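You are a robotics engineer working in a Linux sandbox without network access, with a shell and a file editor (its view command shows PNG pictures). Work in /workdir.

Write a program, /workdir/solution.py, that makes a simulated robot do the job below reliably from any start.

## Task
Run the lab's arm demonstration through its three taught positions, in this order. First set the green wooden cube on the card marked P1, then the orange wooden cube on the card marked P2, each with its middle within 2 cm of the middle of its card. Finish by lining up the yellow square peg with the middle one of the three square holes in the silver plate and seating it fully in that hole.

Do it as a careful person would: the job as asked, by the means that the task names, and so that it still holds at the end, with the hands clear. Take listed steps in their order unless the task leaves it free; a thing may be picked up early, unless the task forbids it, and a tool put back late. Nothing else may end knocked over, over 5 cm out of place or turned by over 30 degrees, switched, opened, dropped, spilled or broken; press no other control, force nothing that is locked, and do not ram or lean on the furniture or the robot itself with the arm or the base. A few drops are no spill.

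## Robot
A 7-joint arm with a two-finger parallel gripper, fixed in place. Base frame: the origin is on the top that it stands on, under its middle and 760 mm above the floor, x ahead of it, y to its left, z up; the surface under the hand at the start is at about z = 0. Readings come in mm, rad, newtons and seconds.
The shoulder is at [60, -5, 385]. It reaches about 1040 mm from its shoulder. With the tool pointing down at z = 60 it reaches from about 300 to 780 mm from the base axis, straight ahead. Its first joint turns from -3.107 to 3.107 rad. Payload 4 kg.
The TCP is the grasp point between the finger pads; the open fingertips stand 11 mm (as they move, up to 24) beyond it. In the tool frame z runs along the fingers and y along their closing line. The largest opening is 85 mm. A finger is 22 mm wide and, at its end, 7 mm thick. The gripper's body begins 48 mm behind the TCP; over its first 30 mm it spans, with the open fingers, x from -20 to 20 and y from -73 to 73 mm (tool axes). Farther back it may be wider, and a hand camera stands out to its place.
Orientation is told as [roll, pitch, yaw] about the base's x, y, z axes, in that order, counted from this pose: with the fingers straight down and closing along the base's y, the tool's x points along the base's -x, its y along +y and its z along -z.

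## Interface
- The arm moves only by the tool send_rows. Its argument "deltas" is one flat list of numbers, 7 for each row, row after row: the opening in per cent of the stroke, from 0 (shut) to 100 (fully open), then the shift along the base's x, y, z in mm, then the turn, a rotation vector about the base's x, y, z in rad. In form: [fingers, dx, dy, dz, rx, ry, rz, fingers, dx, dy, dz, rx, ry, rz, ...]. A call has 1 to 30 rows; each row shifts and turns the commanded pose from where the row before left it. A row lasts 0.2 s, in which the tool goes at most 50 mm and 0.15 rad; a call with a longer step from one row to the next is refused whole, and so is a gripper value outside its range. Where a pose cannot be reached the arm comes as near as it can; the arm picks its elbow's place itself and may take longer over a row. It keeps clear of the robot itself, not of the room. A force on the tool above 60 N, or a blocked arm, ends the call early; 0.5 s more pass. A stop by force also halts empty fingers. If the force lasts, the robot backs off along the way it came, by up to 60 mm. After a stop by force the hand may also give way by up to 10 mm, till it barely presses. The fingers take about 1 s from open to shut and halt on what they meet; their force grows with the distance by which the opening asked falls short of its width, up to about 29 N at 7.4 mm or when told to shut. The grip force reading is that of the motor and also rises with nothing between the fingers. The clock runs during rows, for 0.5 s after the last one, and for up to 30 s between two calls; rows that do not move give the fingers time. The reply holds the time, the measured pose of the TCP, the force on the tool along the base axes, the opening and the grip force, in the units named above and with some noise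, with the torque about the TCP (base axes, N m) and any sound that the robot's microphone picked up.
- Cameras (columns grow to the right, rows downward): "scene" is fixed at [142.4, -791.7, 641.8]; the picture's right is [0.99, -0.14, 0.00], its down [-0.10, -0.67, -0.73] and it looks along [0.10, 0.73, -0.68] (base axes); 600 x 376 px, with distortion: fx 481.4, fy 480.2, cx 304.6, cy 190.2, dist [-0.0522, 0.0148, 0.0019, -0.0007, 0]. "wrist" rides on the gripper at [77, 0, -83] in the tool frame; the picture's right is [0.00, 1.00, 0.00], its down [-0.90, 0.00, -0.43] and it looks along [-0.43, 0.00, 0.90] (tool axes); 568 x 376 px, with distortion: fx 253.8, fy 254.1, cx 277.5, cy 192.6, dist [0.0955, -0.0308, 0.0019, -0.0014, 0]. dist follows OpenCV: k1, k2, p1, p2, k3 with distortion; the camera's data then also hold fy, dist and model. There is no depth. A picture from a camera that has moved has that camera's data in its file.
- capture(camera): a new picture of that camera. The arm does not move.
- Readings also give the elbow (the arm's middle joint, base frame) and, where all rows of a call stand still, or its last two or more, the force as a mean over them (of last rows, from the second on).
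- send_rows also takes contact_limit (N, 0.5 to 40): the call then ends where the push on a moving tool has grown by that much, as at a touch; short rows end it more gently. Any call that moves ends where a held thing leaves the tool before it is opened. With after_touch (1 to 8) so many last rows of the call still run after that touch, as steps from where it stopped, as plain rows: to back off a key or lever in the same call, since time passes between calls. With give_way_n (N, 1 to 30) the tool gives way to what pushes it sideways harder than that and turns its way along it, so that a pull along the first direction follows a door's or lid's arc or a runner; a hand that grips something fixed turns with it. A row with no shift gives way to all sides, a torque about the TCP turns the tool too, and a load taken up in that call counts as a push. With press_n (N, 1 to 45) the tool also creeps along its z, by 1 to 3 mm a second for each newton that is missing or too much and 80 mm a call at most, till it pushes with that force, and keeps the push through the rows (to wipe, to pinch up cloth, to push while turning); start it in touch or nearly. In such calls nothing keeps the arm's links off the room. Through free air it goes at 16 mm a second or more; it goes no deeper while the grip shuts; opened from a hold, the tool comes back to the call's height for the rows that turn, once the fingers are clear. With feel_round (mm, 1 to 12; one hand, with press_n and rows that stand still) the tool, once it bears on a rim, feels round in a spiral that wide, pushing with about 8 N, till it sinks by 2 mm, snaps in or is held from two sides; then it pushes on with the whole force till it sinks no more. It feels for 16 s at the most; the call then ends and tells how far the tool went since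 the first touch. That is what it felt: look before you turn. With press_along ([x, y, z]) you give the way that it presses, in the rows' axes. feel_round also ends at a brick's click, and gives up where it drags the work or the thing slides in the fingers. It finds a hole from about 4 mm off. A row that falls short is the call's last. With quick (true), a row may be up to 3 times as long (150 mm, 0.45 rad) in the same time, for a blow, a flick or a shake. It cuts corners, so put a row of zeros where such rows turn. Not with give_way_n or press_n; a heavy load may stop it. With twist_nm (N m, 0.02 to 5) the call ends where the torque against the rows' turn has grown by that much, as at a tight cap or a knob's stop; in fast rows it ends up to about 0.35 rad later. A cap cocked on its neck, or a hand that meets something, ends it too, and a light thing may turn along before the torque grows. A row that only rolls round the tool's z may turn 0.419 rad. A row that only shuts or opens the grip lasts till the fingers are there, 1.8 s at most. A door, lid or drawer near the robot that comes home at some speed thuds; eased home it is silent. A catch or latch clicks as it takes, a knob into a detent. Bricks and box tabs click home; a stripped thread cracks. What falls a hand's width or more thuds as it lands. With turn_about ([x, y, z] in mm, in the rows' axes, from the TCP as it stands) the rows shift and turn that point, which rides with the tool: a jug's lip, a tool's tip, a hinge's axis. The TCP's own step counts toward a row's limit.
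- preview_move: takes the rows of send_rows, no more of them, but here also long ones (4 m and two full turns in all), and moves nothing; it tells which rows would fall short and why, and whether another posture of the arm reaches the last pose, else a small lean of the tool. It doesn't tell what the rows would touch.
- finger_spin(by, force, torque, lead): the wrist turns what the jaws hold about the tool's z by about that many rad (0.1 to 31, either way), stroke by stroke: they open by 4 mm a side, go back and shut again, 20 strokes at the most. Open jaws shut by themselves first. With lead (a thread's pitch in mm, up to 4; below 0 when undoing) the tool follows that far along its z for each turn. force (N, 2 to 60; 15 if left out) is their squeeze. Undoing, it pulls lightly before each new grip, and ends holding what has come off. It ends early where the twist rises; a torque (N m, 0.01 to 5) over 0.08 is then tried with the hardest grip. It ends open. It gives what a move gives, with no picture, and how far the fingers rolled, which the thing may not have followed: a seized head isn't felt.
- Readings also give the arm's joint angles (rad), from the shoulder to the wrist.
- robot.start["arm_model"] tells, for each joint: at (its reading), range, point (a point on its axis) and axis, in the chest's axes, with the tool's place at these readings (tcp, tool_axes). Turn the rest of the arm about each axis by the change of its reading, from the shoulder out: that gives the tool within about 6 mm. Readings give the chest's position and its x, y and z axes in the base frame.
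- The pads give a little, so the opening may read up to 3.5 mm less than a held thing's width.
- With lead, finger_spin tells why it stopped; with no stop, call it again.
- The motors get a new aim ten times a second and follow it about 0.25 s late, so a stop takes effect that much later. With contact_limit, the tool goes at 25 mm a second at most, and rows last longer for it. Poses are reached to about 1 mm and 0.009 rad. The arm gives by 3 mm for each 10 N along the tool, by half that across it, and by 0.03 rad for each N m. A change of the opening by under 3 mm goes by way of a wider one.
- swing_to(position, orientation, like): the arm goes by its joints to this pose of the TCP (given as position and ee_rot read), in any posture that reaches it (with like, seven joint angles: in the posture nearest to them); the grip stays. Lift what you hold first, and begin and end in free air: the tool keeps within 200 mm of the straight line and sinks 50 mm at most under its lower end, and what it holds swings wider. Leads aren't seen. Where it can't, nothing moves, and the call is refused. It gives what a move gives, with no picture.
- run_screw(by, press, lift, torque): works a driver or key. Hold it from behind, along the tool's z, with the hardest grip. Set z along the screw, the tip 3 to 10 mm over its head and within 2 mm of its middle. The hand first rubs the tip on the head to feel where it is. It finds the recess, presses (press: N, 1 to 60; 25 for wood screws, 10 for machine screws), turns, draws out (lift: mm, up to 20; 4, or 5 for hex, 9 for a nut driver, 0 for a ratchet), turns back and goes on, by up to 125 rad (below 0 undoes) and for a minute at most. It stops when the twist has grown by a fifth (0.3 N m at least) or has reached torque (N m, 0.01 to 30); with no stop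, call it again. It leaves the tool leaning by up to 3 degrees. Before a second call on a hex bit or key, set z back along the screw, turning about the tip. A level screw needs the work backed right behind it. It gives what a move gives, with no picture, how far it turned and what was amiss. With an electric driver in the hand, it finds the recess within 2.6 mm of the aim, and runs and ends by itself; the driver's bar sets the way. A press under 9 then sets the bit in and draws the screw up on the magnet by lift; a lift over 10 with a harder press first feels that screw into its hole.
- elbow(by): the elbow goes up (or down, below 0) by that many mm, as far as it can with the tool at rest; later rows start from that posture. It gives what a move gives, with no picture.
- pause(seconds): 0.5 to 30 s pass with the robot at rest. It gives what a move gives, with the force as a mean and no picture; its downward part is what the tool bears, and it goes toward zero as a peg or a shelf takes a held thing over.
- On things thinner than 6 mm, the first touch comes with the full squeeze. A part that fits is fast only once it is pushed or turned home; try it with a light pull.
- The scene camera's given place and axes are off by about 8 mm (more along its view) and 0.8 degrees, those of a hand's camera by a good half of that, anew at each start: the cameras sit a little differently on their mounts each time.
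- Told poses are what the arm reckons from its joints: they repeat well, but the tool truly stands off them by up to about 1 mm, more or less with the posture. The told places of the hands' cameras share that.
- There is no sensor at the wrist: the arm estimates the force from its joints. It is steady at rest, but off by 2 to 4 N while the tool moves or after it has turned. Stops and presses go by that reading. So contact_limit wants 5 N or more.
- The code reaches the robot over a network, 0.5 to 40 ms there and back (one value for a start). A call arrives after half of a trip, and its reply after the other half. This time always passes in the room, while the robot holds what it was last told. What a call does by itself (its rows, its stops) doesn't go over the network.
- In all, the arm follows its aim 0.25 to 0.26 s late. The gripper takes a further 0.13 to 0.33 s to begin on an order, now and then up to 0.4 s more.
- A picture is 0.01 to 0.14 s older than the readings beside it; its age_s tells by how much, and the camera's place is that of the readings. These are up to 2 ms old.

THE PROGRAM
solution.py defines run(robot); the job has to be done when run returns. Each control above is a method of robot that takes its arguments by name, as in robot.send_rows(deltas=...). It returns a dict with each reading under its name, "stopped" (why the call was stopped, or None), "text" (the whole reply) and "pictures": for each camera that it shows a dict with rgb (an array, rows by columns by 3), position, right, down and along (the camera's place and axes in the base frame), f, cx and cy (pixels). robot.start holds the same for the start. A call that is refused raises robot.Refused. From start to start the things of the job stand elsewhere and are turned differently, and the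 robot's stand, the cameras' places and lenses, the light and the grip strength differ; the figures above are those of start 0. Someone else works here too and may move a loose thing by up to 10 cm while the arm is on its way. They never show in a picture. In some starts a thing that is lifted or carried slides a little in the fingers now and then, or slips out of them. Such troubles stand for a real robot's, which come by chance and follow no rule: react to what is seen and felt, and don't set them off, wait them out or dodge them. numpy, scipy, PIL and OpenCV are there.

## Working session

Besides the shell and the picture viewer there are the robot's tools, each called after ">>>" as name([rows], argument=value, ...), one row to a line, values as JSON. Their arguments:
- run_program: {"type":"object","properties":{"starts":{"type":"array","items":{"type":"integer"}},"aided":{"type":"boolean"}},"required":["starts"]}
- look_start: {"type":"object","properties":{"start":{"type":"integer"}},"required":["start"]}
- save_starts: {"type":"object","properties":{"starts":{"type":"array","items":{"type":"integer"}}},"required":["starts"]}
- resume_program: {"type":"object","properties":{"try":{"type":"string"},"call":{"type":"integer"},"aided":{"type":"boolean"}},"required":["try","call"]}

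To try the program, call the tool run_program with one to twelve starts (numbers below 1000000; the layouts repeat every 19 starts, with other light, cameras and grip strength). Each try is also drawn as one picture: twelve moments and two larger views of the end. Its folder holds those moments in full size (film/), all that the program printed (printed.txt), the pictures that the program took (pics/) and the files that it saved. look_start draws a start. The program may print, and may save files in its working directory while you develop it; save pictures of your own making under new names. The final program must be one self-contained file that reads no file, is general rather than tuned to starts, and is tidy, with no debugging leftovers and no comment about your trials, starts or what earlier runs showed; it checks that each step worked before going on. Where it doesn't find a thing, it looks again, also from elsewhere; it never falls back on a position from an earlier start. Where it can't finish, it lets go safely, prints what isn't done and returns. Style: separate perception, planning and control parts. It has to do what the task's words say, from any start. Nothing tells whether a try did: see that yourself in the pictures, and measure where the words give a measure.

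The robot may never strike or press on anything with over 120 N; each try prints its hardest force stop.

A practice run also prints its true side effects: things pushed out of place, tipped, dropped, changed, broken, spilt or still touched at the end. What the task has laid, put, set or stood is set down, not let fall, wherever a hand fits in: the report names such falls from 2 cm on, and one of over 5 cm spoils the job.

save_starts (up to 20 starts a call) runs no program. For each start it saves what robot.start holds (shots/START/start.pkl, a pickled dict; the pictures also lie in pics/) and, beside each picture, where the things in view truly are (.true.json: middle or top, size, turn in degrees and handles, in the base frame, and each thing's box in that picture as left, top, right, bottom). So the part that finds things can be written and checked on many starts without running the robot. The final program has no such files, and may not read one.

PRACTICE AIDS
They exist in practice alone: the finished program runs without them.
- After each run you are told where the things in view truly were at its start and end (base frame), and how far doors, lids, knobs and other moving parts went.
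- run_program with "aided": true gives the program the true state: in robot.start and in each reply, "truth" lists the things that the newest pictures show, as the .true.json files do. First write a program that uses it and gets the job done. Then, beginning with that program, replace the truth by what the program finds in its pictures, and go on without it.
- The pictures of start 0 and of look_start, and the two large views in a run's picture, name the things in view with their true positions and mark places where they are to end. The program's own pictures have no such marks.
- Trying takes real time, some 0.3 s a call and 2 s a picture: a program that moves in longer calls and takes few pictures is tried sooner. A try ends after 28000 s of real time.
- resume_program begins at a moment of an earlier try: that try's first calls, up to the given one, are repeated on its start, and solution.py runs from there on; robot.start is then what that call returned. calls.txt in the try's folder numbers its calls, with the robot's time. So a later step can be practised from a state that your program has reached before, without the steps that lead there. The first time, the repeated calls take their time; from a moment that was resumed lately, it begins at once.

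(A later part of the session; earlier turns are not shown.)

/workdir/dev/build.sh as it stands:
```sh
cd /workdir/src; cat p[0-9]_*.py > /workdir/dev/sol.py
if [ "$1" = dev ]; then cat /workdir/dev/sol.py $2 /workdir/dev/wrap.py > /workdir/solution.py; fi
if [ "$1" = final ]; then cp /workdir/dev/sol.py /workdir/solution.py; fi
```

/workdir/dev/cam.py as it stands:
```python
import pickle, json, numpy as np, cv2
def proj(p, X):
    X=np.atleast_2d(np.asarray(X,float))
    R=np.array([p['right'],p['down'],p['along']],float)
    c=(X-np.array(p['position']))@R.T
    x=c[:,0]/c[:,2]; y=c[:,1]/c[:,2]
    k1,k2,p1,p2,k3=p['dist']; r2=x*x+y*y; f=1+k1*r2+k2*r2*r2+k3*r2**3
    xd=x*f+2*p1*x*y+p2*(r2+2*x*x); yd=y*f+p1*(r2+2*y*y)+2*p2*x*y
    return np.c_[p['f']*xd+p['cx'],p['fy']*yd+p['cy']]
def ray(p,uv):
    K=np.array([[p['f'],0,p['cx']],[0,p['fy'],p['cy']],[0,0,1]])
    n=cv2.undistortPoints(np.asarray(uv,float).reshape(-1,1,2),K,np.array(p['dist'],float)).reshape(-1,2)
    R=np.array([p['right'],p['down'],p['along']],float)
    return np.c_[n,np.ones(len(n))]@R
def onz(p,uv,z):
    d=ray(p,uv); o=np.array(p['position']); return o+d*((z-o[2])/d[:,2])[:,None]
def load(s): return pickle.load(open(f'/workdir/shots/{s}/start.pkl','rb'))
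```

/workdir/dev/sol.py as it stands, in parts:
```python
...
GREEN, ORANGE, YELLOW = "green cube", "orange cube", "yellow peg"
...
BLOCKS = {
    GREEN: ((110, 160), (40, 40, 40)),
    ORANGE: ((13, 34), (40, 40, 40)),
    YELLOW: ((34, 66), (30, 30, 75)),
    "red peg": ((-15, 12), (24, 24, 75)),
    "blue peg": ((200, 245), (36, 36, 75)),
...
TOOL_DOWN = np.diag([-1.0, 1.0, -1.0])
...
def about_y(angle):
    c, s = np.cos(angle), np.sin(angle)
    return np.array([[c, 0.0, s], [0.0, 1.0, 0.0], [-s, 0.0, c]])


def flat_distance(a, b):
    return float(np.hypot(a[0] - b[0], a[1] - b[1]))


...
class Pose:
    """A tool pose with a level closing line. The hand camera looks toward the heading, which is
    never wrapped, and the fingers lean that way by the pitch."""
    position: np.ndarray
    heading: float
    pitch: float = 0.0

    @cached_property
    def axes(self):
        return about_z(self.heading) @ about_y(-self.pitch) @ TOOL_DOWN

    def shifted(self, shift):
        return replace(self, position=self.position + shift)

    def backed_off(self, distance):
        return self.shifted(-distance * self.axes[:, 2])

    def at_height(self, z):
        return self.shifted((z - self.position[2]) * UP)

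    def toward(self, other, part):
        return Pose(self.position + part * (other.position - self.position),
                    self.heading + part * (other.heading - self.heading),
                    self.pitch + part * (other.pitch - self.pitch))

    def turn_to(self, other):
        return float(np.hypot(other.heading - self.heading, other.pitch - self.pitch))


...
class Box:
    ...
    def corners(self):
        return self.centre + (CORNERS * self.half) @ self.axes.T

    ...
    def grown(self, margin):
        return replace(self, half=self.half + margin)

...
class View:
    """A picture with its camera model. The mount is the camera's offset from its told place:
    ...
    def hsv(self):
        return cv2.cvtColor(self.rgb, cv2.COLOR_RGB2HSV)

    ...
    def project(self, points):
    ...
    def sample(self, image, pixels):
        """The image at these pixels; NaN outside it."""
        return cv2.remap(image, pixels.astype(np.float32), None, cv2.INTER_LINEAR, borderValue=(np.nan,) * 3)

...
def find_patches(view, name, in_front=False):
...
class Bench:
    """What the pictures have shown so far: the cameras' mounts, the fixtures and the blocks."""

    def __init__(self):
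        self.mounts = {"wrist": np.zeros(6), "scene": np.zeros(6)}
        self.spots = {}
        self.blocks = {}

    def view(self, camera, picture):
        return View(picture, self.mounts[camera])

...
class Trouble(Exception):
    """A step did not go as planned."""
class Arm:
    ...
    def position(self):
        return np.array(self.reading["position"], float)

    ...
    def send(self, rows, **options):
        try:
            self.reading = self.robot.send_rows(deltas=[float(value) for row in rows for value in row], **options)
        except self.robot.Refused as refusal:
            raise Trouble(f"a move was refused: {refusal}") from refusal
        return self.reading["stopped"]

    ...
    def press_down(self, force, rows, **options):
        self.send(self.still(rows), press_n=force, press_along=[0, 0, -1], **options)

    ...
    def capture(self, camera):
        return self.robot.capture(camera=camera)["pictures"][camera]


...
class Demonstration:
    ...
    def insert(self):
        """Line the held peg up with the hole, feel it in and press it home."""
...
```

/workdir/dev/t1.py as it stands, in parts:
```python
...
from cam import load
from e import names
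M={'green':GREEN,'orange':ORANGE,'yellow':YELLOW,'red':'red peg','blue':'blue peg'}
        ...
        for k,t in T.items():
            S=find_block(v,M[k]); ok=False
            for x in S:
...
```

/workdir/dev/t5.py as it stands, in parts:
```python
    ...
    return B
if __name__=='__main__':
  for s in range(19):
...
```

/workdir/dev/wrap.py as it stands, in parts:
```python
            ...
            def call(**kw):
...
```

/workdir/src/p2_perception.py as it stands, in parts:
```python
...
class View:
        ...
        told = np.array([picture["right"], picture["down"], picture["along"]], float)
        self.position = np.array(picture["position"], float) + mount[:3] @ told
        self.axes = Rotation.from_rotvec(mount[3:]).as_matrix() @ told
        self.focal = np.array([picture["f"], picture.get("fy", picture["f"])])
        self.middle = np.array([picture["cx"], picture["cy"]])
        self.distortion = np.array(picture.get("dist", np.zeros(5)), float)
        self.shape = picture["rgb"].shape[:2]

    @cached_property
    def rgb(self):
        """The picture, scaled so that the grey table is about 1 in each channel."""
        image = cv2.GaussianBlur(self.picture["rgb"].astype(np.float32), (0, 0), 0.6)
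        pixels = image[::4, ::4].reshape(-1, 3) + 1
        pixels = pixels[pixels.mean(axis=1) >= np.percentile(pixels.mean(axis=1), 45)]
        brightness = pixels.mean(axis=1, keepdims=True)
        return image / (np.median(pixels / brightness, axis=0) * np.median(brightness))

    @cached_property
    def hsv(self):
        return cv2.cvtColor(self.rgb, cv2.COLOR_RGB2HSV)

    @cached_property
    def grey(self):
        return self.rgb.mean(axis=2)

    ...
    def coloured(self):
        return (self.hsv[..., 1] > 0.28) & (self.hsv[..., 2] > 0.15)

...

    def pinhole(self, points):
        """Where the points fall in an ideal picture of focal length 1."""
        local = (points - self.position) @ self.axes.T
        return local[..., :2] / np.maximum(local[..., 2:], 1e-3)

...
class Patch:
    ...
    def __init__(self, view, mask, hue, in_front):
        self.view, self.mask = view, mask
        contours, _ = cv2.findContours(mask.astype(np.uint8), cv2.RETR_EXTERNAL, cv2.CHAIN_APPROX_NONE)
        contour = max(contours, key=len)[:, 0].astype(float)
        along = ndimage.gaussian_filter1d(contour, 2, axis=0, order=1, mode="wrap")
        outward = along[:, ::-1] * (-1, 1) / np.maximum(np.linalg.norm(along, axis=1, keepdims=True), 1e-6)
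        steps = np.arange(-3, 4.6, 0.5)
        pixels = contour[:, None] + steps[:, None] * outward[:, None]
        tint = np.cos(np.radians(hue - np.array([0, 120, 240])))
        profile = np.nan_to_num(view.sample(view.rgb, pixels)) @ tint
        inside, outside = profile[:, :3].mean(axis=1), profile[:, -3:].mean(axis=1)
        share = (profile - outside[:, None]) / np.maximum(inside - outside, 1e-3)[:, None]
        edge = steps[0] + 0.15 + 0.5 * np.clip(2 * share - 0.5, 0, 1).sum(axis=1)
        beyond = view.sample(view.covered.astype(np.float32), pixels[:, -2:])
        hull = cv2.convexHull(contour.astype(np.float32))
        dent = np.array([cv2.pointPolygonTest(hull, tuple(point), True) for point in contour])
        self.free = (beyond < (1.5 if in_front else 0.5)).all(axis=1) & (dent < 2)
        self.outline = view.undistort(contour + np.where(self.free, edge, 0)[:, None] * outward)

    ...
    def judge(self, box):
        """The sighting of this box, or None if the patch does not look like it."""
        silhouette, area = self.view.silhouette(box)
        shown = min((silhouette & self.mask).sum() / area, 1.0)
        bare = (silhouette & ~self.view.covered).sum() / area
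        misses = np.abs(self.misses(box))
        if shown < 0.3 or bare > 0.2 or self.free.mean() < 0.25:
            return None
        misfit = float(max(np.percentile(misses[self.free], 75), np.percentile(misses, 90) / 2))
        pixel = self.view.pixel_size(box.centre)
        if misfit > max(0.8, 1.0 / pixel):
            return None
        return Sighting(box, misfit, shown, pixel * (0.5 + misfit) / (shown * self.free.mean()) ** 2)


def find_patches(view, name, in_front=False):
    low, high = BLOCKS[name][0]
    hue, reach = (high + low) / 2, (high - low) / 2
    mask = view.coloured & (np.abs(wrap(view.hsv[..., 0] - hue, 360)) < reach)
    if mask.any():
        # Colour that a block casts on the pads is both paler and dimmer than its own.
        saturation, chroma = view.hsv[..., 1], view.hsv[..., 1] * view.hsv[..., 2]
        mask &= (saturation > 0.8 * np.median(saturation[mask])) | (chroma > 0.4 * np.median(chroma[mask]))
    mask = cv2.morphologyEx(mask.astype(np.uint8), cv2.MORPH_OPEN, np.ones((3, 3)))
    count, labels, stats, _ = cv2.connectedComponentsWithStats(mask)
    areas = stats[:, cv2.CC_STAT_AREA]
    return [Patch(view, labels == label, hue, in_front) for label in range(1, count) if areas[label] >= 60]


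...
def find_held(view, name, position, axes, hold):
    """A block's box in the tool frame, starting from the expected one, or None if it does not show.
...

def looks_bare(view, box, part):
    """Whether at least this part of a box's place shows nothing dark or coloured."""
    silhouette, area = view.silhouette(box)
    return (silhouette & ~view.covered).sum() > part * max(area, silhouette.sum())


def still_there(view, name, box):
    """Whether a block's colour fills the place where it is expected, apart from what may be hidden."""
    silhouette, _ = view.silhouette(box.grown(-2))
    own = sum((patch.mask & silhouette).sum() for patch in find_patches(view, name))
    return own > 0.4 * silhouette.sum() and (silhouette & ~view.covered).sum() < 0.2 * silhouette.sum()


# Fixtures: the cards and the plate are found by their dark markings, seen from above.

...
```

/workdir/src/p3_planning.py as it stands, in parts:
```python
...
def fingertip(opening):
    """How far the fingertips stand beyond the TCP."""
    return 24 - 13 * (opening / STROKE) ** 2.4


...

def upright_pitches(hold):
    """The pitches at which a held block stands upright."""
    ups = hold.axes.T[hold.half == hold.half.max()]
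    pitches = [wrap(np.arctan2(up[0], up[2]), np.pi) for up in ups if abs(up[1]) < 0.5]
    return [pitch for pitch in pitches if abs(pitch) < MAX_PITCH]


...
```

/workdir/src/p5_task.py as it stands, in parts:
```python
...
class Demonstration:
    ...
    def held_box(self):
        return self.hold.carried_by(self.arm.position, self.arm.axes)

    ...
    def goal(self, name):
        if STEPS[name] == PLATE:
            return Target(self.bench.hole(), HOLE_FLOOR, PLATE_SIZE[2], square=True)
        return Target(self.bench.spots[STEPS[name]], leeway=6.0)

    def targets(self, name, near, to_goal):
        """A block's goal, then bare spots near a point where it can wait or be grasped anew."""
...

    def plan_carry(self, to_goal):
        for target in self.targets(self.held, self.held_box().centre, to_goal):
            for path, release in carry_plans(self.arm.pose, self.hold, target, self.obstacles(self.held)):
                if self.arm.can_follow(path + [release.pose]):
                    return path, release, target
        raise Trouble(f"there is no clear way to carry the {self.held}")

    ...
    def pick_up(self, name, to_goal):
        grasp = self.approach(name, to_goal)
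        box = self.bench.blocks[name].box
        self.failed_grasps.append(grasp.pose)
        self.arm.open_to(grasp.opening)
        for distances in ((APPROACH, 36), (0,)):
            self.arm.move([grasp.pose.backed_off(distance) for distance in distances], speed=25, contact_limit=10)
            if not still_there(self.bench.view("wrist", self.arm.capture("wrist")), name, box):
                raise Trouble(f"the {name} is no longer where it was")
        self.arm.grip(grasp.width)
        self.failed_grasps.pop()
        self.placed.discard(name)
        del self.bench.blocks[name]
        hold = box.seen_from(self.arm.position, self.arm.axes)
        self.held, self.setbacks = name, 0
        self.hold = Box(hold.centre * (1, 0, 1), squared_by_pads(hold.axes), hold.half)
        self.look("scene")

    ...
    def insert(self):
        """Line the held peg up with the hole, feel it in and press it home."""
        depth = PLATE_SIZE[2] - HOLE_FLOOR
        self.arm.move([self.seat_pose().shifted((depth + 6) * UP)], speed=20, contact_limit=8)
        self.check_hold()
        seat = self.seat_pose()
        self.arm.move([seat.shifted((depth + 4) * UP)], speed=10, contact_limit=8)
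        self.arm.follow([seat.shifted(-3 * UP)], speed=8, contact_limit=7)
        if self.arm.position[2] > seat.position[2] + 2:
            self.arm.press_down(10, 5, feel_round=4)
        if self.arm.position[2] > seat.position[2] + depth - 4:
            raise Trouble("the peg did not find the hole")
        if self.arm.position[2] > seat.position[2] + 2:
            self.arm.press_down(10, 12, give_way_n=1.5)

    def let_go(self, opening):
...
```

>>> run_program(starts=[0,2,13,8], aided=true)

```text
start 0: the program ran to its end; ended at 386 s after 302 calls; force stops 0; side effects: none; picture: runs/011_start0/film.png
truly, at the start (base frame, mm): wooden cube middle [192.0, -57.0, 20.0], turned -145.0 degrees; first taught point top [74.0, -265.0, 0.0], turned -45.0 degrees; wooden cube middle [302.0, -323.0, 20.0], turned -85.0 degrees; second taught point top [145.0, -336.0, 0.0], turned -45.0 degrees; square peg middle [375.0, -355.0, 38.0], turned 116.0 degrees; medium square hole top [280.0, -421.0, 6.0], turned -45.0 degrees; square peg middle [494.0, -305.0, 38.0], turned -40.0 degrees; square peg middle [395.0, -206.0, 38.0], turned -54.0 degrees; cross screwdriver middle [678.0, -263.0, 15.0], turned -25.0 degrees; power supply case middle [726.0, -32.0, 105.0], turned -45.0 degrees; hex key middle [579.0, -341.0, 3.0], turned 35.0 degrees; teaching arm upper jaw middle [782.0, -145.0, 101.0], slid to 0.0 (shut 0.0, open 11.0); teaching arm wrist middle [842.0, -205.0, 149.0], turned to -0.0 degrees (shut -5.0, open 80.0); teaching arm lower jaw middle [803.0, -166.0, 69.0], slid to -0.0 (shut 0.0, open 11.0); console power switch middle [519.0, -548.0, 61.0], turned to 0.0 degrees (shut 0.0, open 90.0)
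truly, at the end (base frame, mm): wooden cube middle [75.0, -267.0, 20.0], turned -135.0 degrees; first taught point top [74.0, -265.0, 0.0], turned -45.0 degrees; wooden cube middle [362.0, -304.0, 20.0], turned -73.0 degrees; second taught point top [145.0, -336.0, 0.0], turned -45.0 degrees; square peg middle [375.0, -355.0, 38.0], turned 116.0 degrees; medium square hole top [280.0, -421.0, 6.0], turned -45.0 degrees; square peg middle [395.0, -206.0, 38.0], turned -54.0 degrees; square peg middle [494.0, -305.0, 38.0], turned -40.0 degrees; hex key middle [579.0, -341.0, 3.0], turned 35.0 degrees; console power switch middle [519.0, -548.0, 61.0], turned to 0.0 degrees (shut 0.0, open 90.0); cross screwdriver middle [678.0, -263.0, 15.0], turned -25.0 degrees; teaching arm upper jaw middle [782.0, -145.0, 101.0], slid to 0.0 (shut 0.0, open 11.0)
truly, parts that move: teaching arm upper jaw slides from 0 (shut) to 11 (open) mm: 0 at the start, 0 to 0 on the way, 0 at the end; teaching arm wrist turns from -5 (shut) to 80 (open) degrees: -0 at the start, -0 to -0 on the way, -0 at the end; teaching arm lower jaw slides from 0 (shut) to 11 (open) mm: -0 at the start, -0 to -0 on the way, -0 at the end; console power switch turns from 0 (shut) to 90 (open) degrees: 0 at the start, 0 to 0 on the way, 0 at the end; servo button slides from 0 (shut) to 4 (open) mm: -0 at the start, -0 to -0 on the way, -0 at the end; joint selector turns from -68 (shut) to 68 (open) degrees: -67.5 at the start, -67.5 to -67.5 on the way, -67.5 at the end

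start 2: the program ran to its end; ended at 134 s after 102 calls; force stops 0; side effects: none; picture: runs/011_start2/film.png
truly, at the start (base frame, mm): wooden cube middle [168.0, -266.0, 20.0], turned -60.0 degrees; first taught point top [74.0, -265.0, 0.0], turned -45.0 degrees; wooden cube middle [297.0, -280.0, 20.0], turned 12.0 degrees; second taught point top [145.0, -336.0, 0.0], turned -45.0 degrees; square peg middle [392.0, -310.0, 38.0], turned -169.0 degrees; medium square hole top [280.0, -421.0, 6.0], turned -45.0 degrees; square peg middle [434.0, -167.0, 38.0], turned -54.0 degrees; square peg middle [533.0, -266.0, 38.0], turned -40.0 degrees; power supply case middle [726.0, -32.0, 105.0], turned -45.0 degrees; teaching arm upper jaw middle [782.0, -145.0, 101.0], slid to 0.0 (shut 0.0, open 11.0); cross screwdriver middle [717.0, -223.0, 15.0], turned -25.0 degrees; hex key middle [618.0, -301.0, 3.0], turned 35.0 degrees; teaching arm wrist middle [842.0, -205.0, 149.0], turned to -0.0 degrees (shut -5.0, open 80.0); teaching arm lower jaw middle [803.0, -166.0, 69.0], slid to -0.0 (shut 0.0, open 11.0); whiteboard middle [385.0, 301.0, 249.0], turned -45.0 degrees
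truly, at the end (base frame, mm): wooden cube middle [75.0, -266.0, 20.0], turned -45.0 degrees; first taught point top [74.0, -265.0, 0.0], turned -45.0 degrees; wooden cube middle [145.0, -337.0, 20.0], turned -45.0 degrees; second taught point top [145.0, -336.0, 0.0], turned -45.0 degrees; square peg middle [280.0, -421.0, 44.0], turned 135.0 degrees; medium square hole top [280.0, -421.0, 6.0], turned -45.0 degrees; square peg middle [434.0, -167.0, 38.0], turned -54.0 degrees; square peg middle [533.0, -266.0, 38.0], turned -40.0 degrees; servo button middle [465.0, -595.0, 54.0], slid to -0.0 (shut 0.0, open 4.0); console power switch middle [519.0, -548.0, 61.0], turned to 0.0 degrees (shut 0.0, open 90.0)
truly, parts that move: teaching arm upper jaw slides from 0 (shut) to 11 (open) mm: 0 at the start, 0 to 0 on the way, 0 at the end; teaching arm wrist turns from -5 (shut) to 80 (open) degrees: -0 at the start, -0 to -0 on the way, -0 at the end; teaching arm lower jaw slides from 0 (shut) to 11 (open) mm: -0 at the start, -0 to -0 on the way, -0 at the end; servo button slides from 0 (shut) to 4 (open) mm: -0 at the start, -0 to -0 on the way, -0 at the end; console power switch turns from 0 (shut) to 90 (open) degrees: 0 at the start, 0 to 0 on the way, 0 at the end; upright button slides from 0 (shut) to 4 (open) mm: -0 at the start, -0 to -0 on the way, -0 at the end; joint selector turns from -68 (shut) to 68 (open) degrees: -67.5 at the start, -67.5 to -67.5 on the way, -67.5 at the end; run button slides from 0 (shut) to 4 (open) mm: -0 at the start, -0 to -0 on the way, -0 at the end

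start 13: the program ran to its end; ended at 129 s after 102 calls; force stops 0; side effects: none; picture: runs/011_start13/film.png
truly, at the start (base frame, mm): wooden cube middle [50.0, -176.0, 20.0], turned -135.0 degrees; first taught point top [74.0, -265.0, 0.0], turned -45.0 degrees; wooden cube middle [221.0, -250.0, 20.0], turned -136.0 degrees; second taught point top [145.0, -336.0, 0.0], turned -45.0 degrees; square peg middle [395.0, -272.0, 38.0], turned -97.0 degrees; medium square hole top [280.0, -421.0, 6.0], turned -45.0 degrees; servo button middle [465.0, -595.0, 54.0], slid to -0.0 (shut 0.0, open 4.0); console power switch middle [519.0, -549.0, 61.0], turned to 0.0 degrees (shut 0.0, open 90.0); square peg middle [477.0, -322.0, 38.0], turned -40.0 degrees; square peg middle [378.0, -223.0, 38.0], turned -54.0 degrees; upright button middle [501.0, -632.0, 54.0], slid to -0.0 (shut 0.0, open 4.0); joint selector middle [568.0, -603.0, 61.0], turned to -67.5 degrees (shut -68.0, open 68.0); run button middle [537.0, -668.0, 54.0], slid to -0.0 (shut 0.0, open 4.0); hex key middle [561.0, -358.0, 3.0], turned 35.0 degrees; marker pen middle [354.0, -778.0, 9.0], turned -45.0 degrees; park button middle [574.0, -704.0, 54.0], slid to -0.0 (shut 0.0, open 4.0)
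truly, at the end (base frame, mm): wooden cube middle [74.0, -265.0, 20.0], turned -134.0 degrees; first taught point top [74.0, -265.0, 0.0], turned -45.0 degrees; wooden cube middle [145.0, -336.0, 20.0], turned -135.0 degrees; second taught point top [145.0, -336.0, 0.0], turned -45.0 degrees; square peg middle [280.0, -421.0, 44.0], turned -135.0 degrees; medium square hole top [280.0, -421.0, 6.0], turned -45.0 degrees; square peg middle [378.0, -223.0, 38.0], turned -54.0 degrees; square peg middle [477.0, -322.0, 38.0], turned -40.0 degrees; servo button middle [465.0, -595.0, 54.0], slid to -0.0 (shut 0.0, open 4.0); console power switch middle [519.0, -549.0, 61.0], turned to 0.0 degrees (shut 0.0, open 90.0)
truly, parts that move: servo button slides from 0 (shut) to 4 (open) mm: -0 at the start, -0 to -0 on the way, -0 at the end; console power switch turns from 0 (shut) to 90 (open) degrees: 0 at the start, 0 to 0 on the way, 0 at the end; upright button slides from 0 (shut) to 4 (open) mm: -0 at the start, -0 to -0 on the way, -0 at the end; joint selector turns from -68 (shut) to 68 (open) degrees: -67.5 at the start, -67.5 to -67.5 on the way, -67.5 at the end; run button slides from 0 (shut) to 4 (open) mm: -0 at the start, -0 to -0 on the way, -0 at the end; park button slides from 0 (shut) to 4 (open) mm: -0 at the start, -0 to -0 on the way, -0 at the end; jog minus button slides from 0 (shut) to 4 (open) mm: -0 at the start, -0 to -0 on the way, -0 at the end; teaching arm upper jaw slides from 0 (shut) to 11 (open) mm: 0 at the start, 0 to 0 on the way, 0 at the end

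start 8: the program ran to its end; ended at 163 s after 116 calls; force stops 0; side effects: none; picture: runs/011_start8/film.png
truly, at the start (base frame, mm): wooden cube middle [-150.0, 86.0, 20.0], turned 79.0 degrees; first taught point top [4.0, -194.0, 0.0], turned -45.0 degrees; wooden cube middle [114.0, -200.0, 20.0], turned 85.0 degrees; second taught point top [74.0, -265.0, 0.0], turned -45.0 degrees; square peg middle [274.0, -108.0, 38.0], turned -174.0 degrees; medium square hole top [209.0, -351.0, 6.0], turned -45.0 degrees
truly, at the end (base frame, mm): wooden cube middle [3.0, -195.0, 20.0], turned 165.0 degrees; first taught point top [4.0, -194.0, 0.0], turned -45.0 degrees; wooden cube middle [73.0, -266.0, 20.0], turned 120.0 degrees; second taught point top [74.0, -265.0, 0.0], turned -45.0 degrees; square peg middle [209.0, -351.0, 44.0], turned -136.0 degrees; square peg middle [178.0, -157.0, 38.0], turned -54.0 degrees; square peg middle [277.0, -256.0, 38.0], turned -40.0 degrees; hex key middle [362.0, -291.0, 3.0], turned 35.0 degrees; cross screwdriver middle [461.0, -213.0, 15.0], turned -25.0 degrees
truly, parts that move: servo button slides from 0 (shut) to 4 (open) mm: -0 at the start, -0 to -0 on the way, -0 at the end; console power switch turns from 0 (shut) to 90 (open) degrees: 0 at the start, 0 to 0 on the way, 0 at the end; upright button slides from 0 (shut) to 4 (open) mm: -0 at the start, -0 to -0 on the way, -0 at the end; run button slides from 0 (shut) to 4 (open) mm: -0 at the start, -0 to -0 on the way, -0 at the end; rig speed dial turns from -50 (shut) to 50 (open) degrees: -50 at the start, -50 to -50 on the way, -50 at the end; flywheel guard turns from 0 (shut) to 92 (open) degrees: -0 at the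 start, -0 to -0 on the way, -0 at the end; flywheel turns from 0 (shut) to 360 (open) degrees: 0 at the start, 0 to 0 on the way, 0 at the end; rig power switch turns from 0 (shut) to 90 (open) degrees: 0 at the start, 0 to 0 on the way, 0 at the end
```

```bash
cd /workdir; grep -v "  \. " runs/011_start0/log.txt | cut -c1-190 | head -75
```

```text
[1 0s]    truth ('cube40', (192, -57, 20), -145, 0) ('cube40', (302, -323, 20), -85, 0) ('peg24', (395, -206, 38), -54, 0) ('peg30', (375, -355, 38), 116, 0) ('peg36', (494, -305, 38), -40, 
[1 0s] > tour
[13 20s]    block green cube [189.3 -57.9  20. ] 32 doubt 7.6 scene
[13 20s]    block orange cube [ 301.6 -322.3   20. ] 4 doubt 6.8 scene
[13 20s]    block yellow peg [ 373.7 -354.2   37.5] 28 doubt 6.4 scene
[13 20s]    block red peg [ 391.5 -207.1   37.5] 39 doubt 6.6 scene
[13 20s]    block blue peg [ 489.8 -304.7   37.5] 51 doubt 6.9 scene
[13 20s]    block blue peg [ 494.2 -304.4   37.5] 48 doubt 2.0 
[13 20s] > pick_up green cube True
[24 42s] > carry True
[27 44s]    truth ('cube40', (192, -57, 36), -145, 0)
[27 44s]    held [-0.6 -0.4  8.8] change [-0.5 -0.4  0.4] -0.0 world [191.5 -56.2  35.9] bottom 15.9
[30 46s]    truth ('cube40', (172, -176, 36), -140, 0)
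[30 46s]    held [-0.7 -0.3  8.7] change [-0.1  0.  -0.1] 0.0 world [ 171.1 -175.5   36.3] bottom 16.3
[33 49s]    truth ('cube40', (75, -265, 35), -135, 0)
[33 49s]    held [-0.6 -0.3  8.7] change [ 0.1  0.1 -0. ] -0.0 world [  74.2 -264.2   35.5] bottom 15.4
[34 49s] > set_down
[35 52s]       ! 11 [76.8, -269.2, 27.8] [-0.005, -0.419, 2.361] 40.0 [0.0, -0.3, 1.4] stopped in row 11: the force on the tool changed by as much as was asked; the commanded po
[36 52s]    truth ('cube40', (75, -267, 20), -135, 0)
[36 52s]    held [-0.6 -0.3  8.7] change [-0. -0.  0.] 0.0 world [  74.1 -266.1   20.1] bottom 0.0
[39 57s]    block green cube [  74.7 -265.9   20. ] 45 doubt 0.8 
[39 57s] > pick_up orange cube True
[43 65s]    truth ('cube40', (362, -304, 20), -73, 0)
[43 65s]    block orange cube [ 362.8 -303.7   20. ] 17 doubt 0.9 
[52 81s] Trouble: the orange cube is no longer where it was
[52 81s] > recover
[55 83s] > pick_up orange cube True
[65 96s] Trouble: the orange cube is no longer where it was
[65 96s] > recover
[68 99s] > pick_up orange cube True
[78 112s] Trouble: the orange cube is no longer where it was
[78 112s] > recover
[81 114s] > pick_up orange cube True
[91 128s] Trouble: the orange cube is no longer where it was
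[91 128s] > recover
[94 130s] > pick_up orange cube True
[104 143s] Trouble: the orange cube is no longer where it was
[104 143s] > recover
[107 146s] > pick_up orange cube True
[117 159s] Trouble: the orange cube is no longer where it was
[117 159s] > recover
[120 161s] > pick_up orange cube True
[130 174s] Trouble: the orange cube is no longer where it was
[130 174s] > recover
[133 177s] > pick_up orange cube True
[143 190s] Trouble: the orange cube is no longer where it was
[143 190s] > recover
[146 193s] > pick_up orange cube True
[156 207s] Trouble: the orange cube is no longer where it was
[156 207s] > recover
[159 209s] > pick_up orange cube True
[169 223s] Trouble: the orange cube is no longer where it was
[169 223s] > recover
[172 225s] > pick_up orange cube True
[182 239s] Trouble: the orange cube is no longer where it was
[182 239s] > recover
[185 242s] > pick_up orange cube True
[195 255s] Trouble: the orange cube is no longer where it was
[195 255s] > recover
[198 258s] > pick_up orange cube True
[208 272s] Trouble: the orange cube is no longer where it was
[208 272s] > recover
[211 274s] > pick_up orange cube True
[221 288s] Trouble: the orange cube is no longer where it was
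[221 288s] > recover
[224 290s] > pick_up orange cube True
[234 304s] Trouble: the orange cube is no longer where it was
[234 304s] > recover
[237 306s] > pick_up orange cube True
[247 320s] Trouble: the orange cube is no longer where it was
[247 320s] > recover
[250 322s] > pick_up orange cube True
[260 336s] Trouble: the orange cube is no longer where it was
[260 336s] > recover
[263 338s] > pick_up orange cube True
```

```bash
cd /workdir; for s in 2 13 8; do echo == $s; grep -E "SLID|HELD|Trouble|EXC|preview|Done|cpu|tool went" runs/011_start$s/log.txt | cut -c1-190; done
```

```text
== 2
[93 125s]       ! 5 [280.1, -420.5, 64.0] [-0.01, 0.002, 0.785] 30.1 [-0.3, 0.6, 0.7] the tool went since the first touch: [-0.6, 1.0, -21.8] stopped in row 5: it sank and bears again, or is
[102 133s] Done: both cubes are on their cards and the peg is seated.
[102 133s] cpu 24
== 13
[27 44s] SLID [ 1.  -0.6 28.3] change [-3.4 -0.6  8.8] 0.0 world [  18.4 -206.    26.5] bottom 6.4
[78 104s] SLID [-2.9  1.1 50.2] change [-3.2  1.1 29. ] -10.6 world [ 394.2 -268.7   52.6] bottom 13.0
[102 128s] Done: both cubes are on their cards and the peg is seated.
[102 128s] cpu 26
== 8
[31 49s] HELD none
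[100 128s] HELD none
[103 131s] HELD none
[106 132s] HELD none
[109 154s]       ! 5 [210.7, -349.8, 64.2] [-0.005, -0.161, -2.389] 29.9 [-1.8, 1.9, 7.1] the tool went since the first touch: [0.6, 0.5, -0.2]
[116 163s] Done: both cubes are on their cards and the peg is seated.
[116 163s] cpu 29
```

```bash
cd /workdir; cat > dev/v.py <<'E'
"""v.py run:call[:colour] ... -> dev/held.png with outlines"""
import pickle, sys, numpy as np, cv2
sys.path.insert(0,'/workdir/dev')
from sol import *
np.set_printoptions(suppress=True, precision=2, linewidth=200)
C={'g':GREEN,'o':ORANGE,'y':YELLOW,'r':'red peg','b':'blue peg'}
def load_run(d):
    st,rec=pickle.load(open(f"/workdir/runs/{d}/rec.pkl","rb")); b=Bench(); b.mounts,b.spots=pickle.load(open(f"/workdir/runs/{d}/bench.pkl","rb")); return rec,b
def view_of(rec,b,i):
    (cam,p),=rec[i-1][2]["pictures"].items(); return b.view(cam,p)
def state(rec,i):
    last=[x[2] for x in rec[:i] if x[0]=="send_rows"][-1]
    return np.array(last["position"]),Rotation.from_euler("xyz",last["ee_rot"]).as_matrix()@TOOL_DOWN
if __name__=="__main__":
    ims=[]
    for a in sys.argv[1:]:
        d,i,*c=a.split(":"); rec,b=load_run(d); v=view_of(rec,b,int(i))
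        im=v.picture["rgb"].astype(float); im=np.clip(im*150/np.median(im),0,255).astype(np.uint8)
        for k in (c[0] if c else ""):
            for p in find_patches(v,C[k.lower()],k.isupper()):
                px=v.project(v.position+np.c_[p.outline,np.ones(len(p.outline))]@v.axes*100)
                for q,f in zip(px,p.free):
                    x,y=np.round(q).astype(int)
                    if 0<=y<im.shape[0] and 0<=x<im.shape[1]: im[y,x]=(0,255,255) if f else (255,0,255)
        cv2.putText(im,a,(3,14),0,0.5,(255,0,0),1); ims.append(cv2.resize(im,(568,376)))
    while len(ims)%2: ims.append(ims[0]*0)
    cv2.imwrite("/workdir/dev/held.png",np.vstack([np.hstack(ims[k:k+2]) for k in range(0,len(ims),2)])[...,::-1])
E
python3 dev/v.py 011_start0:52:o 011_start0:50:o 011_start8:31:G 011_start8:103:Y 011_start13:78:Y 011_start8:106:Y; sed -n '/^\[9[0-9] /,$p' runs/011_start8/log.txt | cut -c1-200
```

```text
[90 120s]       . 10 [319.5, -103.0, 102.4] [0.0, -0.139, -3.03] 29.9 [-0.5, -0.7, -1.8] [-0.099, 0.67, 0.297, 2.299, -0.37, 0.342, 0.815]
[91 120s]    truth ('peg30', (319, -103, 82), -174, 0)
[91 120s]    held [ 2.  -0.  20.7] change [ 0.5 -0.  -0.1] -0.0 world [ 318.7 -103.1   81.6] bottom 44.1
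[93 123s]       . 9 [368.9, -212.7, 101.6] [0.002, -0.143, -2.84] 29.9 [-1.0, 0.2, 0.6] [-0.307, 0.745, 0.302, 2.019, -0.197, 0.504, 1.023]
[94 123s]    truth ('peg30', (368, -213, 81), -163, 0)
[94 123s]    held [ 1.8 -0.  20.6] change [-0.2 -0.  -0.1] 0.0 world [ 367.8 -213.    81. ] bottom 43.4
[96 126s]       . 9 [335.5, -311.3, 102.5] [-0.002, -0.142, -2.63] 29.9 [0.9, 0.4, -0.1] [-0.571, 0.764, 0.262, 1.936, -0.093, 0.503, 1.36]
[97 126s]    truth ('peg30', (335, -312, 82), -151, 0)
[97 126s]    held [ 2.  -0.2 20.7] change [ 0.2 -0.2  0.1] -0.0 world [ 334.5 -311.5   81.8] bottom 44.2
[99 128s]       . 8 [245.9, -344.8, 102.9] [0.0, -0.134, -2.436] 29.9 [0.2, 0.0, -0.6] [-0.845, 0.712, 0.182, 2.075, 0.044, 0.346, 1.644]
[100 128s]    truth ('peg30', (245, -345, 82), -140, 0)
[100 128s] HELD none
[102 131s]       . 6 [208.9, -350.6, 101.6] [-0.007, -0.141, -2.353] 29.9 [-0.6, -0.9, -0.5] [-0.942, 0.702, 0.164, 2.129, 0.115, 0.286, 1.745]
[103 131s]    truth ('peg30', (208, -351, 81), -135, 1)
[103 131s] HELD none
[104 131s] > insert
[105 132s]       . 4 [209.7, -350.7, 92.5] [0.005, -0.14, -2.353] 29.9 [0.3, -0.8, -0.6] [-0.948, 0.723, 0.159, 2.142, 0.115, 0.243, 1.742]
[106 132s]    truth ('peg30', (209, -351, 72), -135, 0)
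[106 132s] HELD none
[107 134s]       . 3 [209.4, -349.9, 90.0] [-0.003, -0.134, -2.362] 29.9 [0.3, -0.7, -0.5] [-0.953, 0.731, 0.154, 2.135, 0.112, 0.251, 1.74]
[108 135s]       ! 20 [209.9, -350.1, 85.9] [0.005, -0.138, -2.361] 29.9 [0.3, 1.4, 0.5] stopped in row 5: the force on the tool changed by as much as was asked; the commanded pos
[109 154s]       ! 5 [210.7, -349.8, 64.2] [-0.005, -0.161, -2.389] 29.9 [-1.8, 1.9, 7.1] the tool went since the first touch: [0.6, 0.5, -0.2]
[110 156s]       . 3 [210.7, -349.7, 64.2] [-0.004, -0.161, -2.393] 54.0 [-0.4, 0.2, -1.2] [-0.908, 0.806, 0.183, 2.133, 0.145, 0.183, 1.641]
[111 158s]       . 9 [220.0, -340.3, 145.5] [-0.005, -0.16, -2.424] 54.0 [0.3, 1.2, 1.4] [-0.871, 0.588, 0.182, 2.119, 0.143, 0.424, 1.611]
[112 158s]    truth ('peg30', (209, -351, 44), -136, 0)
[112 158s]    block yellow peg [ 209.1 -350.8   43.7] -46 doubt 0.6 
[112 158s] > inspect
[114 160s]       . 3 [219.8, -340.3, 145.4] [-0.005, -0.16, -2.424] 85.3 [0.1, 1.0, 1.6] [-0.873, 0.588, 0.182, 2.119, 0.143, 0.424, 1.611]
[115 163s]       . 12 [108.1, -272.3, 226.6] [0.005, -0.001, -3.046] 85.3 [0.8, 1.2, 0.4] [-1.201, 0.229, 0.232, 2.313, -0.087, 0.604, 1.595]
[116 163s] Done: both cubes are on their cards and the peg is seated.
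[116 163s] cpu 29
```

View /workdir/dev/held.png

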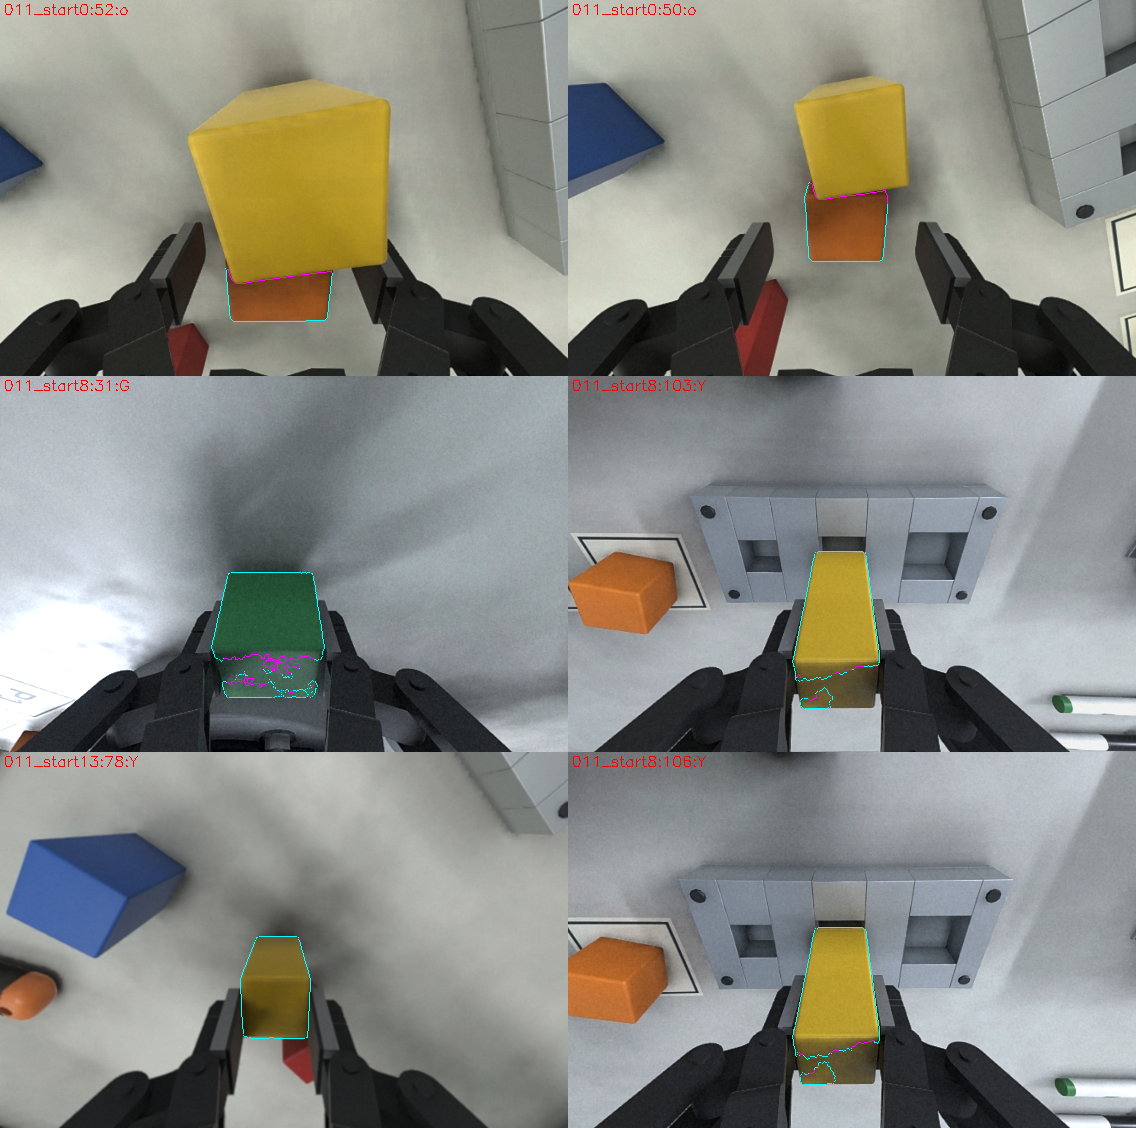

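```bash
cd /workdir; cat > dev/t7.py <<'E'
from v import *
from cam import load
for d,i,col,rows in (("011_start8",31,265,range(270,330,3)),("011_start8",103,290,range(275,340,3))):
    rec,b=load_run(d); v=view_of(rec,b,i); h=v.hsv[list(rows),col]
    print(" hue",h[:,0].round());print(" sat",h[:,1]); print(" val",h[:,2])
out=[]
for s in range(38):
    for c in ("scene","wrist"):
        v=View(load(s)["pictures"][c])
        pts=np.array([[x,y,0] for x in range(0,500,8) for y in range(-450,-150,8)],float)
        px=v.project(pts); h=v.sample(v.hsv,px[None])[0]; h=h[~np.isnan(h[:,0])]; h=h[(h[:,1]<0.28)&(h[:,2]>0.45)]
        if len(h)>300: out.append(np.percentile(h[:,1],[50,90,97]))
print(np.percentile(out,[50,90,100],axis=0))
E
cd dev; python3 t7.py
```

```text
 hue [136. 138. 141. 138. 142. 140. 143. 139. 143. 145. 143. 139. 139. 142. 142. 139. 144. 159. 218. 194.]
 sat [0.51 0.46 0.33 0.29 0.28 0.28 0.3  0.29 0.3  0.28 0.27 0.28 0.26 0.29 0.31 0.31 0.32 0.14 0.04 0.09]
 val [0.52 0.47 0.56 0.55 0.57 0.58 0.59 0.61 0.61 0.61 0.6  0.6  0.59 0.58 0.58 0.6  0.6  0.47 0.46 0.47]
 hue [ 46.  45.  45.  45.  44.  43.  43.  42.  42.  39.  42.  40.  40.  42.  40.  41.  40.  44.  41.  47.  71. 321.]
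 sat [0.76 0.74 0.72 0.65 0.67 0.61 0.55 0.5  0.51 0.46 0.43 0.42 0.39 0.37 0.4  0.41 0.42 0.43 0.43 0.08 0.   0.01]
 val [1.1  1.11 1.12 1.08 0.76 0.56 0.5  0.5  0.52 0.49 0.45 0.49 0.49 0.49 0.49 0.48 0.53 0.55 0.56 0.98 1.09 1.1 ]
[[0.01 0.06 0.08]
 [0.02 0.07 0.1 ]
 [0.02 0.08 0.12]]
```

```bash
cd /workdir; python3 - <<'E'
p='src/p2_perception.py'; s=open(p).read()
old=s[s.index("        hull = cv2.convexHull(contour.astype"):s.index("        self.outline = view.undistort")]
s=s.replace(old,'''        self.free = (beyond < (1.5 if in_front else 0.5)).all(axis=1) & (outside < 0.4 * inside)
''')
old=s[s.index("    if mask.any():"):s.index("    mask = cv2.morphologyEx(mask")]
s=s.replace(old,'''    if mask.any():
        # Colour that a block casts on the dark pads is paler than its own.
        saturation, value = view.hsv[..., 1], view.hsv[..., 2]
        mask &= (saturation > 0.8 * np.median(saturation[mask])) | (value > 0.36)
''')
s=s.replace('''    def pinhole(self, points):''','''    @cached_property
    def bare(self):
        """Pixels that are surely of the table or of something else that is light and grey."""
        return ~self.covered & (self.hsv[..., 1] < 0.16)

    def pinhole(self, points):''')
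s=s.replace("bare = (silhouette & ~self.view.covered).sum() / area","bare = (silhouette & self.view.bare).sum() / area")
old=s[s.index("def looks_bare("):s.index("# Fixtures: the cards")]
s=s.replace(old,'''def looks_bare(view, box, part):
    """Whether at least this part of a box's place shows nothing dark or coloured."""
    silhouette, area = view.silhouette(box)
    return (silhouette & view.bare).sum() > part * max(area, silhouette.sum())


''')
open(p,'w').write(s)
p='src/p5_task.py'; s=open(p).read()
s=s.replace('''            if not still_there(self.bench.view("wrist", self.arm.capture("wrist")), name, box):''','''            if looks_bare(self.bench.view("wrist", self.arm.capture("wrist")), box.grown(-2), 0.1):''')
s=s.replace('''        if self.arm.position[2] > seat.position[2] + 2:
            self.arm.press_down(10, 5, feel_round=4)
        if self.arm.position[2] > seat.position[2] + depth - 4:
            raise Trouble("the peg did not find the hole")
        if self.arm.position[2] > seat.position[2] + 2:
            self.arm.press_down(10, 12, give_way_n=1.5)
''','''        self.arm.press_down(6, 10)
        if self.arm.position[2] > seat.position[2] + depth - 4:
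            self.arm.press_down(10, 5, feel_round=4)
        if self.arm.position[2] > seat.position[2] + depth - 4:
            raise Trouble("the peg did not find the hole")
        if self.arm.position[2] > seat.position[2] + 2:
            self.arm.press_down(10, 15, give_way_n=1.5)
''')
s=s.replace('''    def plan_carry(self, to_goal):
        for target in self.targets(self.held, self.held_box().centre, to_goal):''','''    def plan_carry(self, to_goal):
        """A way on for the held block. One that has slid to the fingertips is not taken far."""
        middle = self.held_box().centre
        safe = depth_in_fingers(self.hold) > 17 or flat_distance(middle, self.goal(self.held).spot) < 60
        for target in self.targets(self.held, middle, to_goal and safe):''')
open(p,'w').write(s)
p='src/p3_planning.py'; s=open(p).read()
s=s.replace('''def upright_pitches(hold):''','''def depth_in_fingers(hold):
    """How far a held block reaches in between the pads."""
    return fingertip(2 * hold.half.min()) - hold.corners[:, 2].min()


def upright_pitches(hold):''')
open(p,'w').write(s)
E
sh dev/build.sh dev; cd dev; sed -i 's/S=find_block(v,M\[k\])/S=find_block(v,M[k],layout(s%19).spots[PLATE])/; s/^from e import names/from e import names\nfrom t5 import layout/' t1.py; python3 t1.py; cat > t11.py <<'E'
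from v import *
for d,name,ii in (("011_start8",GREEN,(28,31,34,37)),("011_start8",YELLOW,(88,91,97,100,103,106)),("011_start13",YELLOW,(78,81,84,87))):
    rec,b=load_run(d)
    for i in ii:
        if rec[i-1][0]!="capture": continue
        pos,axes=state(rec,i); v=view_of(rec,b,i)
        pitch=0.14 if name==YELLOW and d.endswith("8") else 0 if name==YELLOW else 0.28
        hold=Box(np.array([0,0,20. if name==YELLOW else 8]),about_y(-pitch),np.array(BLOCKS[name][1])/2)
        m=find_held(v,name,pos,axes,hold)
        print(d,i,m and (m.centre,np.degrees(Rotation.from_matrix(m.axes @ hold.axes.T).as_rotvec()).round(2)))
E
python3 t11.py
```

```text
6 scene blue FALSE [ 409. -897.   38.] misfit 0.75 shown 0.96 doubt 5.5 e 488
9 wrist red FALSE [ 411. -195.   12.] misfit 0.26 shown 0.31 doubt 45.5 e 28
25 wrist yellow FALSE [ 409. -361.   15.] misfit 0.13 shown 0.58 doubt 9.1 e 26
scene 166
[[ 0.58  0.01  0.11  0.6   1.08]
 [ 2.35  0.09  0.17  0.8   1.32]
 [12.99  1.11  0.28  0.93  2.07]
 [28.03  4.54  0.56  1.    4.16]
 [35.02  8.8   0.68  1.    9.41]]
wrist 96
[[ 0.53  0.01  0.13  0.43  1.13]
 [ 1.19  0.05  0.16  0.64  1.23]
 [ 5.03  0.75  0.35  0.93  1.92]
 [12.49  4.99  0.59  1.   10.15]
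 [15.05 11.36  0.75  1.   31.93]]
21.22460174560547
011_start8 28 (array([ 1.07, -0.73,  9.74]), array([-0.  , 32.52,  0.  ]))
011_start8 31 (array([ 0.79, -0.52,  9.32]), array([-0. , 29.7,  0. ]))
011_start8 34 (array([ 0.81, -0.35, 10.11]), array([-0.  , 31.42,  0.  ]))
011_start8 37 (array([ 0.73, -0.13,  9.83]), array([-0.  , 32.08,  0.  ]))
011_start8 88 None
011_start8 91 (array([ 2.5 , -0.01, 20.19]), array([ 0.  , 14.67, -0.  ]))
011_start8 97 (array([ 2.31, -0.3 , 20.35]), array([-0.  , 14.89,  0.  ]))
011_start8 100 (array([ 2.5 , -0.23, 20.34]), array([-0.  , 14.85,  0.  ]))
011_start8 103 (array([ 2.17, -0.07, 20.26]), array([ 0.  , 14.84, -0.  ]))
011_start8 106 (array([ 2.66, -0.28, 20.52]), array([ 0.  , 15.11, -0.  ]))
011_start13 78 (array([-2.84,  1.11, 50.19]), array([  0.  , -10.71,   0.  ]))
011_start13 81 (array([-2.72,  1.1 , 50.44]), array([  0.  , -10.85,   0.  ]))
011_start13 84 (array([-2.27,  1.21, 49.97]), array([  0.  , -11.16,   0.  ]))
011_start13 87 (array([-1.68,  1.59, 50.16]), array([ -0.  , -10.98,  -0.  ]))
```

```bash
cd /workdir; cat > dev/sum.sh <<'E'
for d in $(ls -d /workdir/runs/$1_start* | sort -t t -k3 -n); do echo "== $(basename $d)"; grep -E "SLID|HELD|Trouble|EXC|preview|Not done|Done|left the|leaves|thud|> tour|> give" $d/log.txt | grep -v "^\[1 0s\] > tour" | cut -c1-${2:-150} | head -${3:-14}; done
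E
```

```text
(no output)
```

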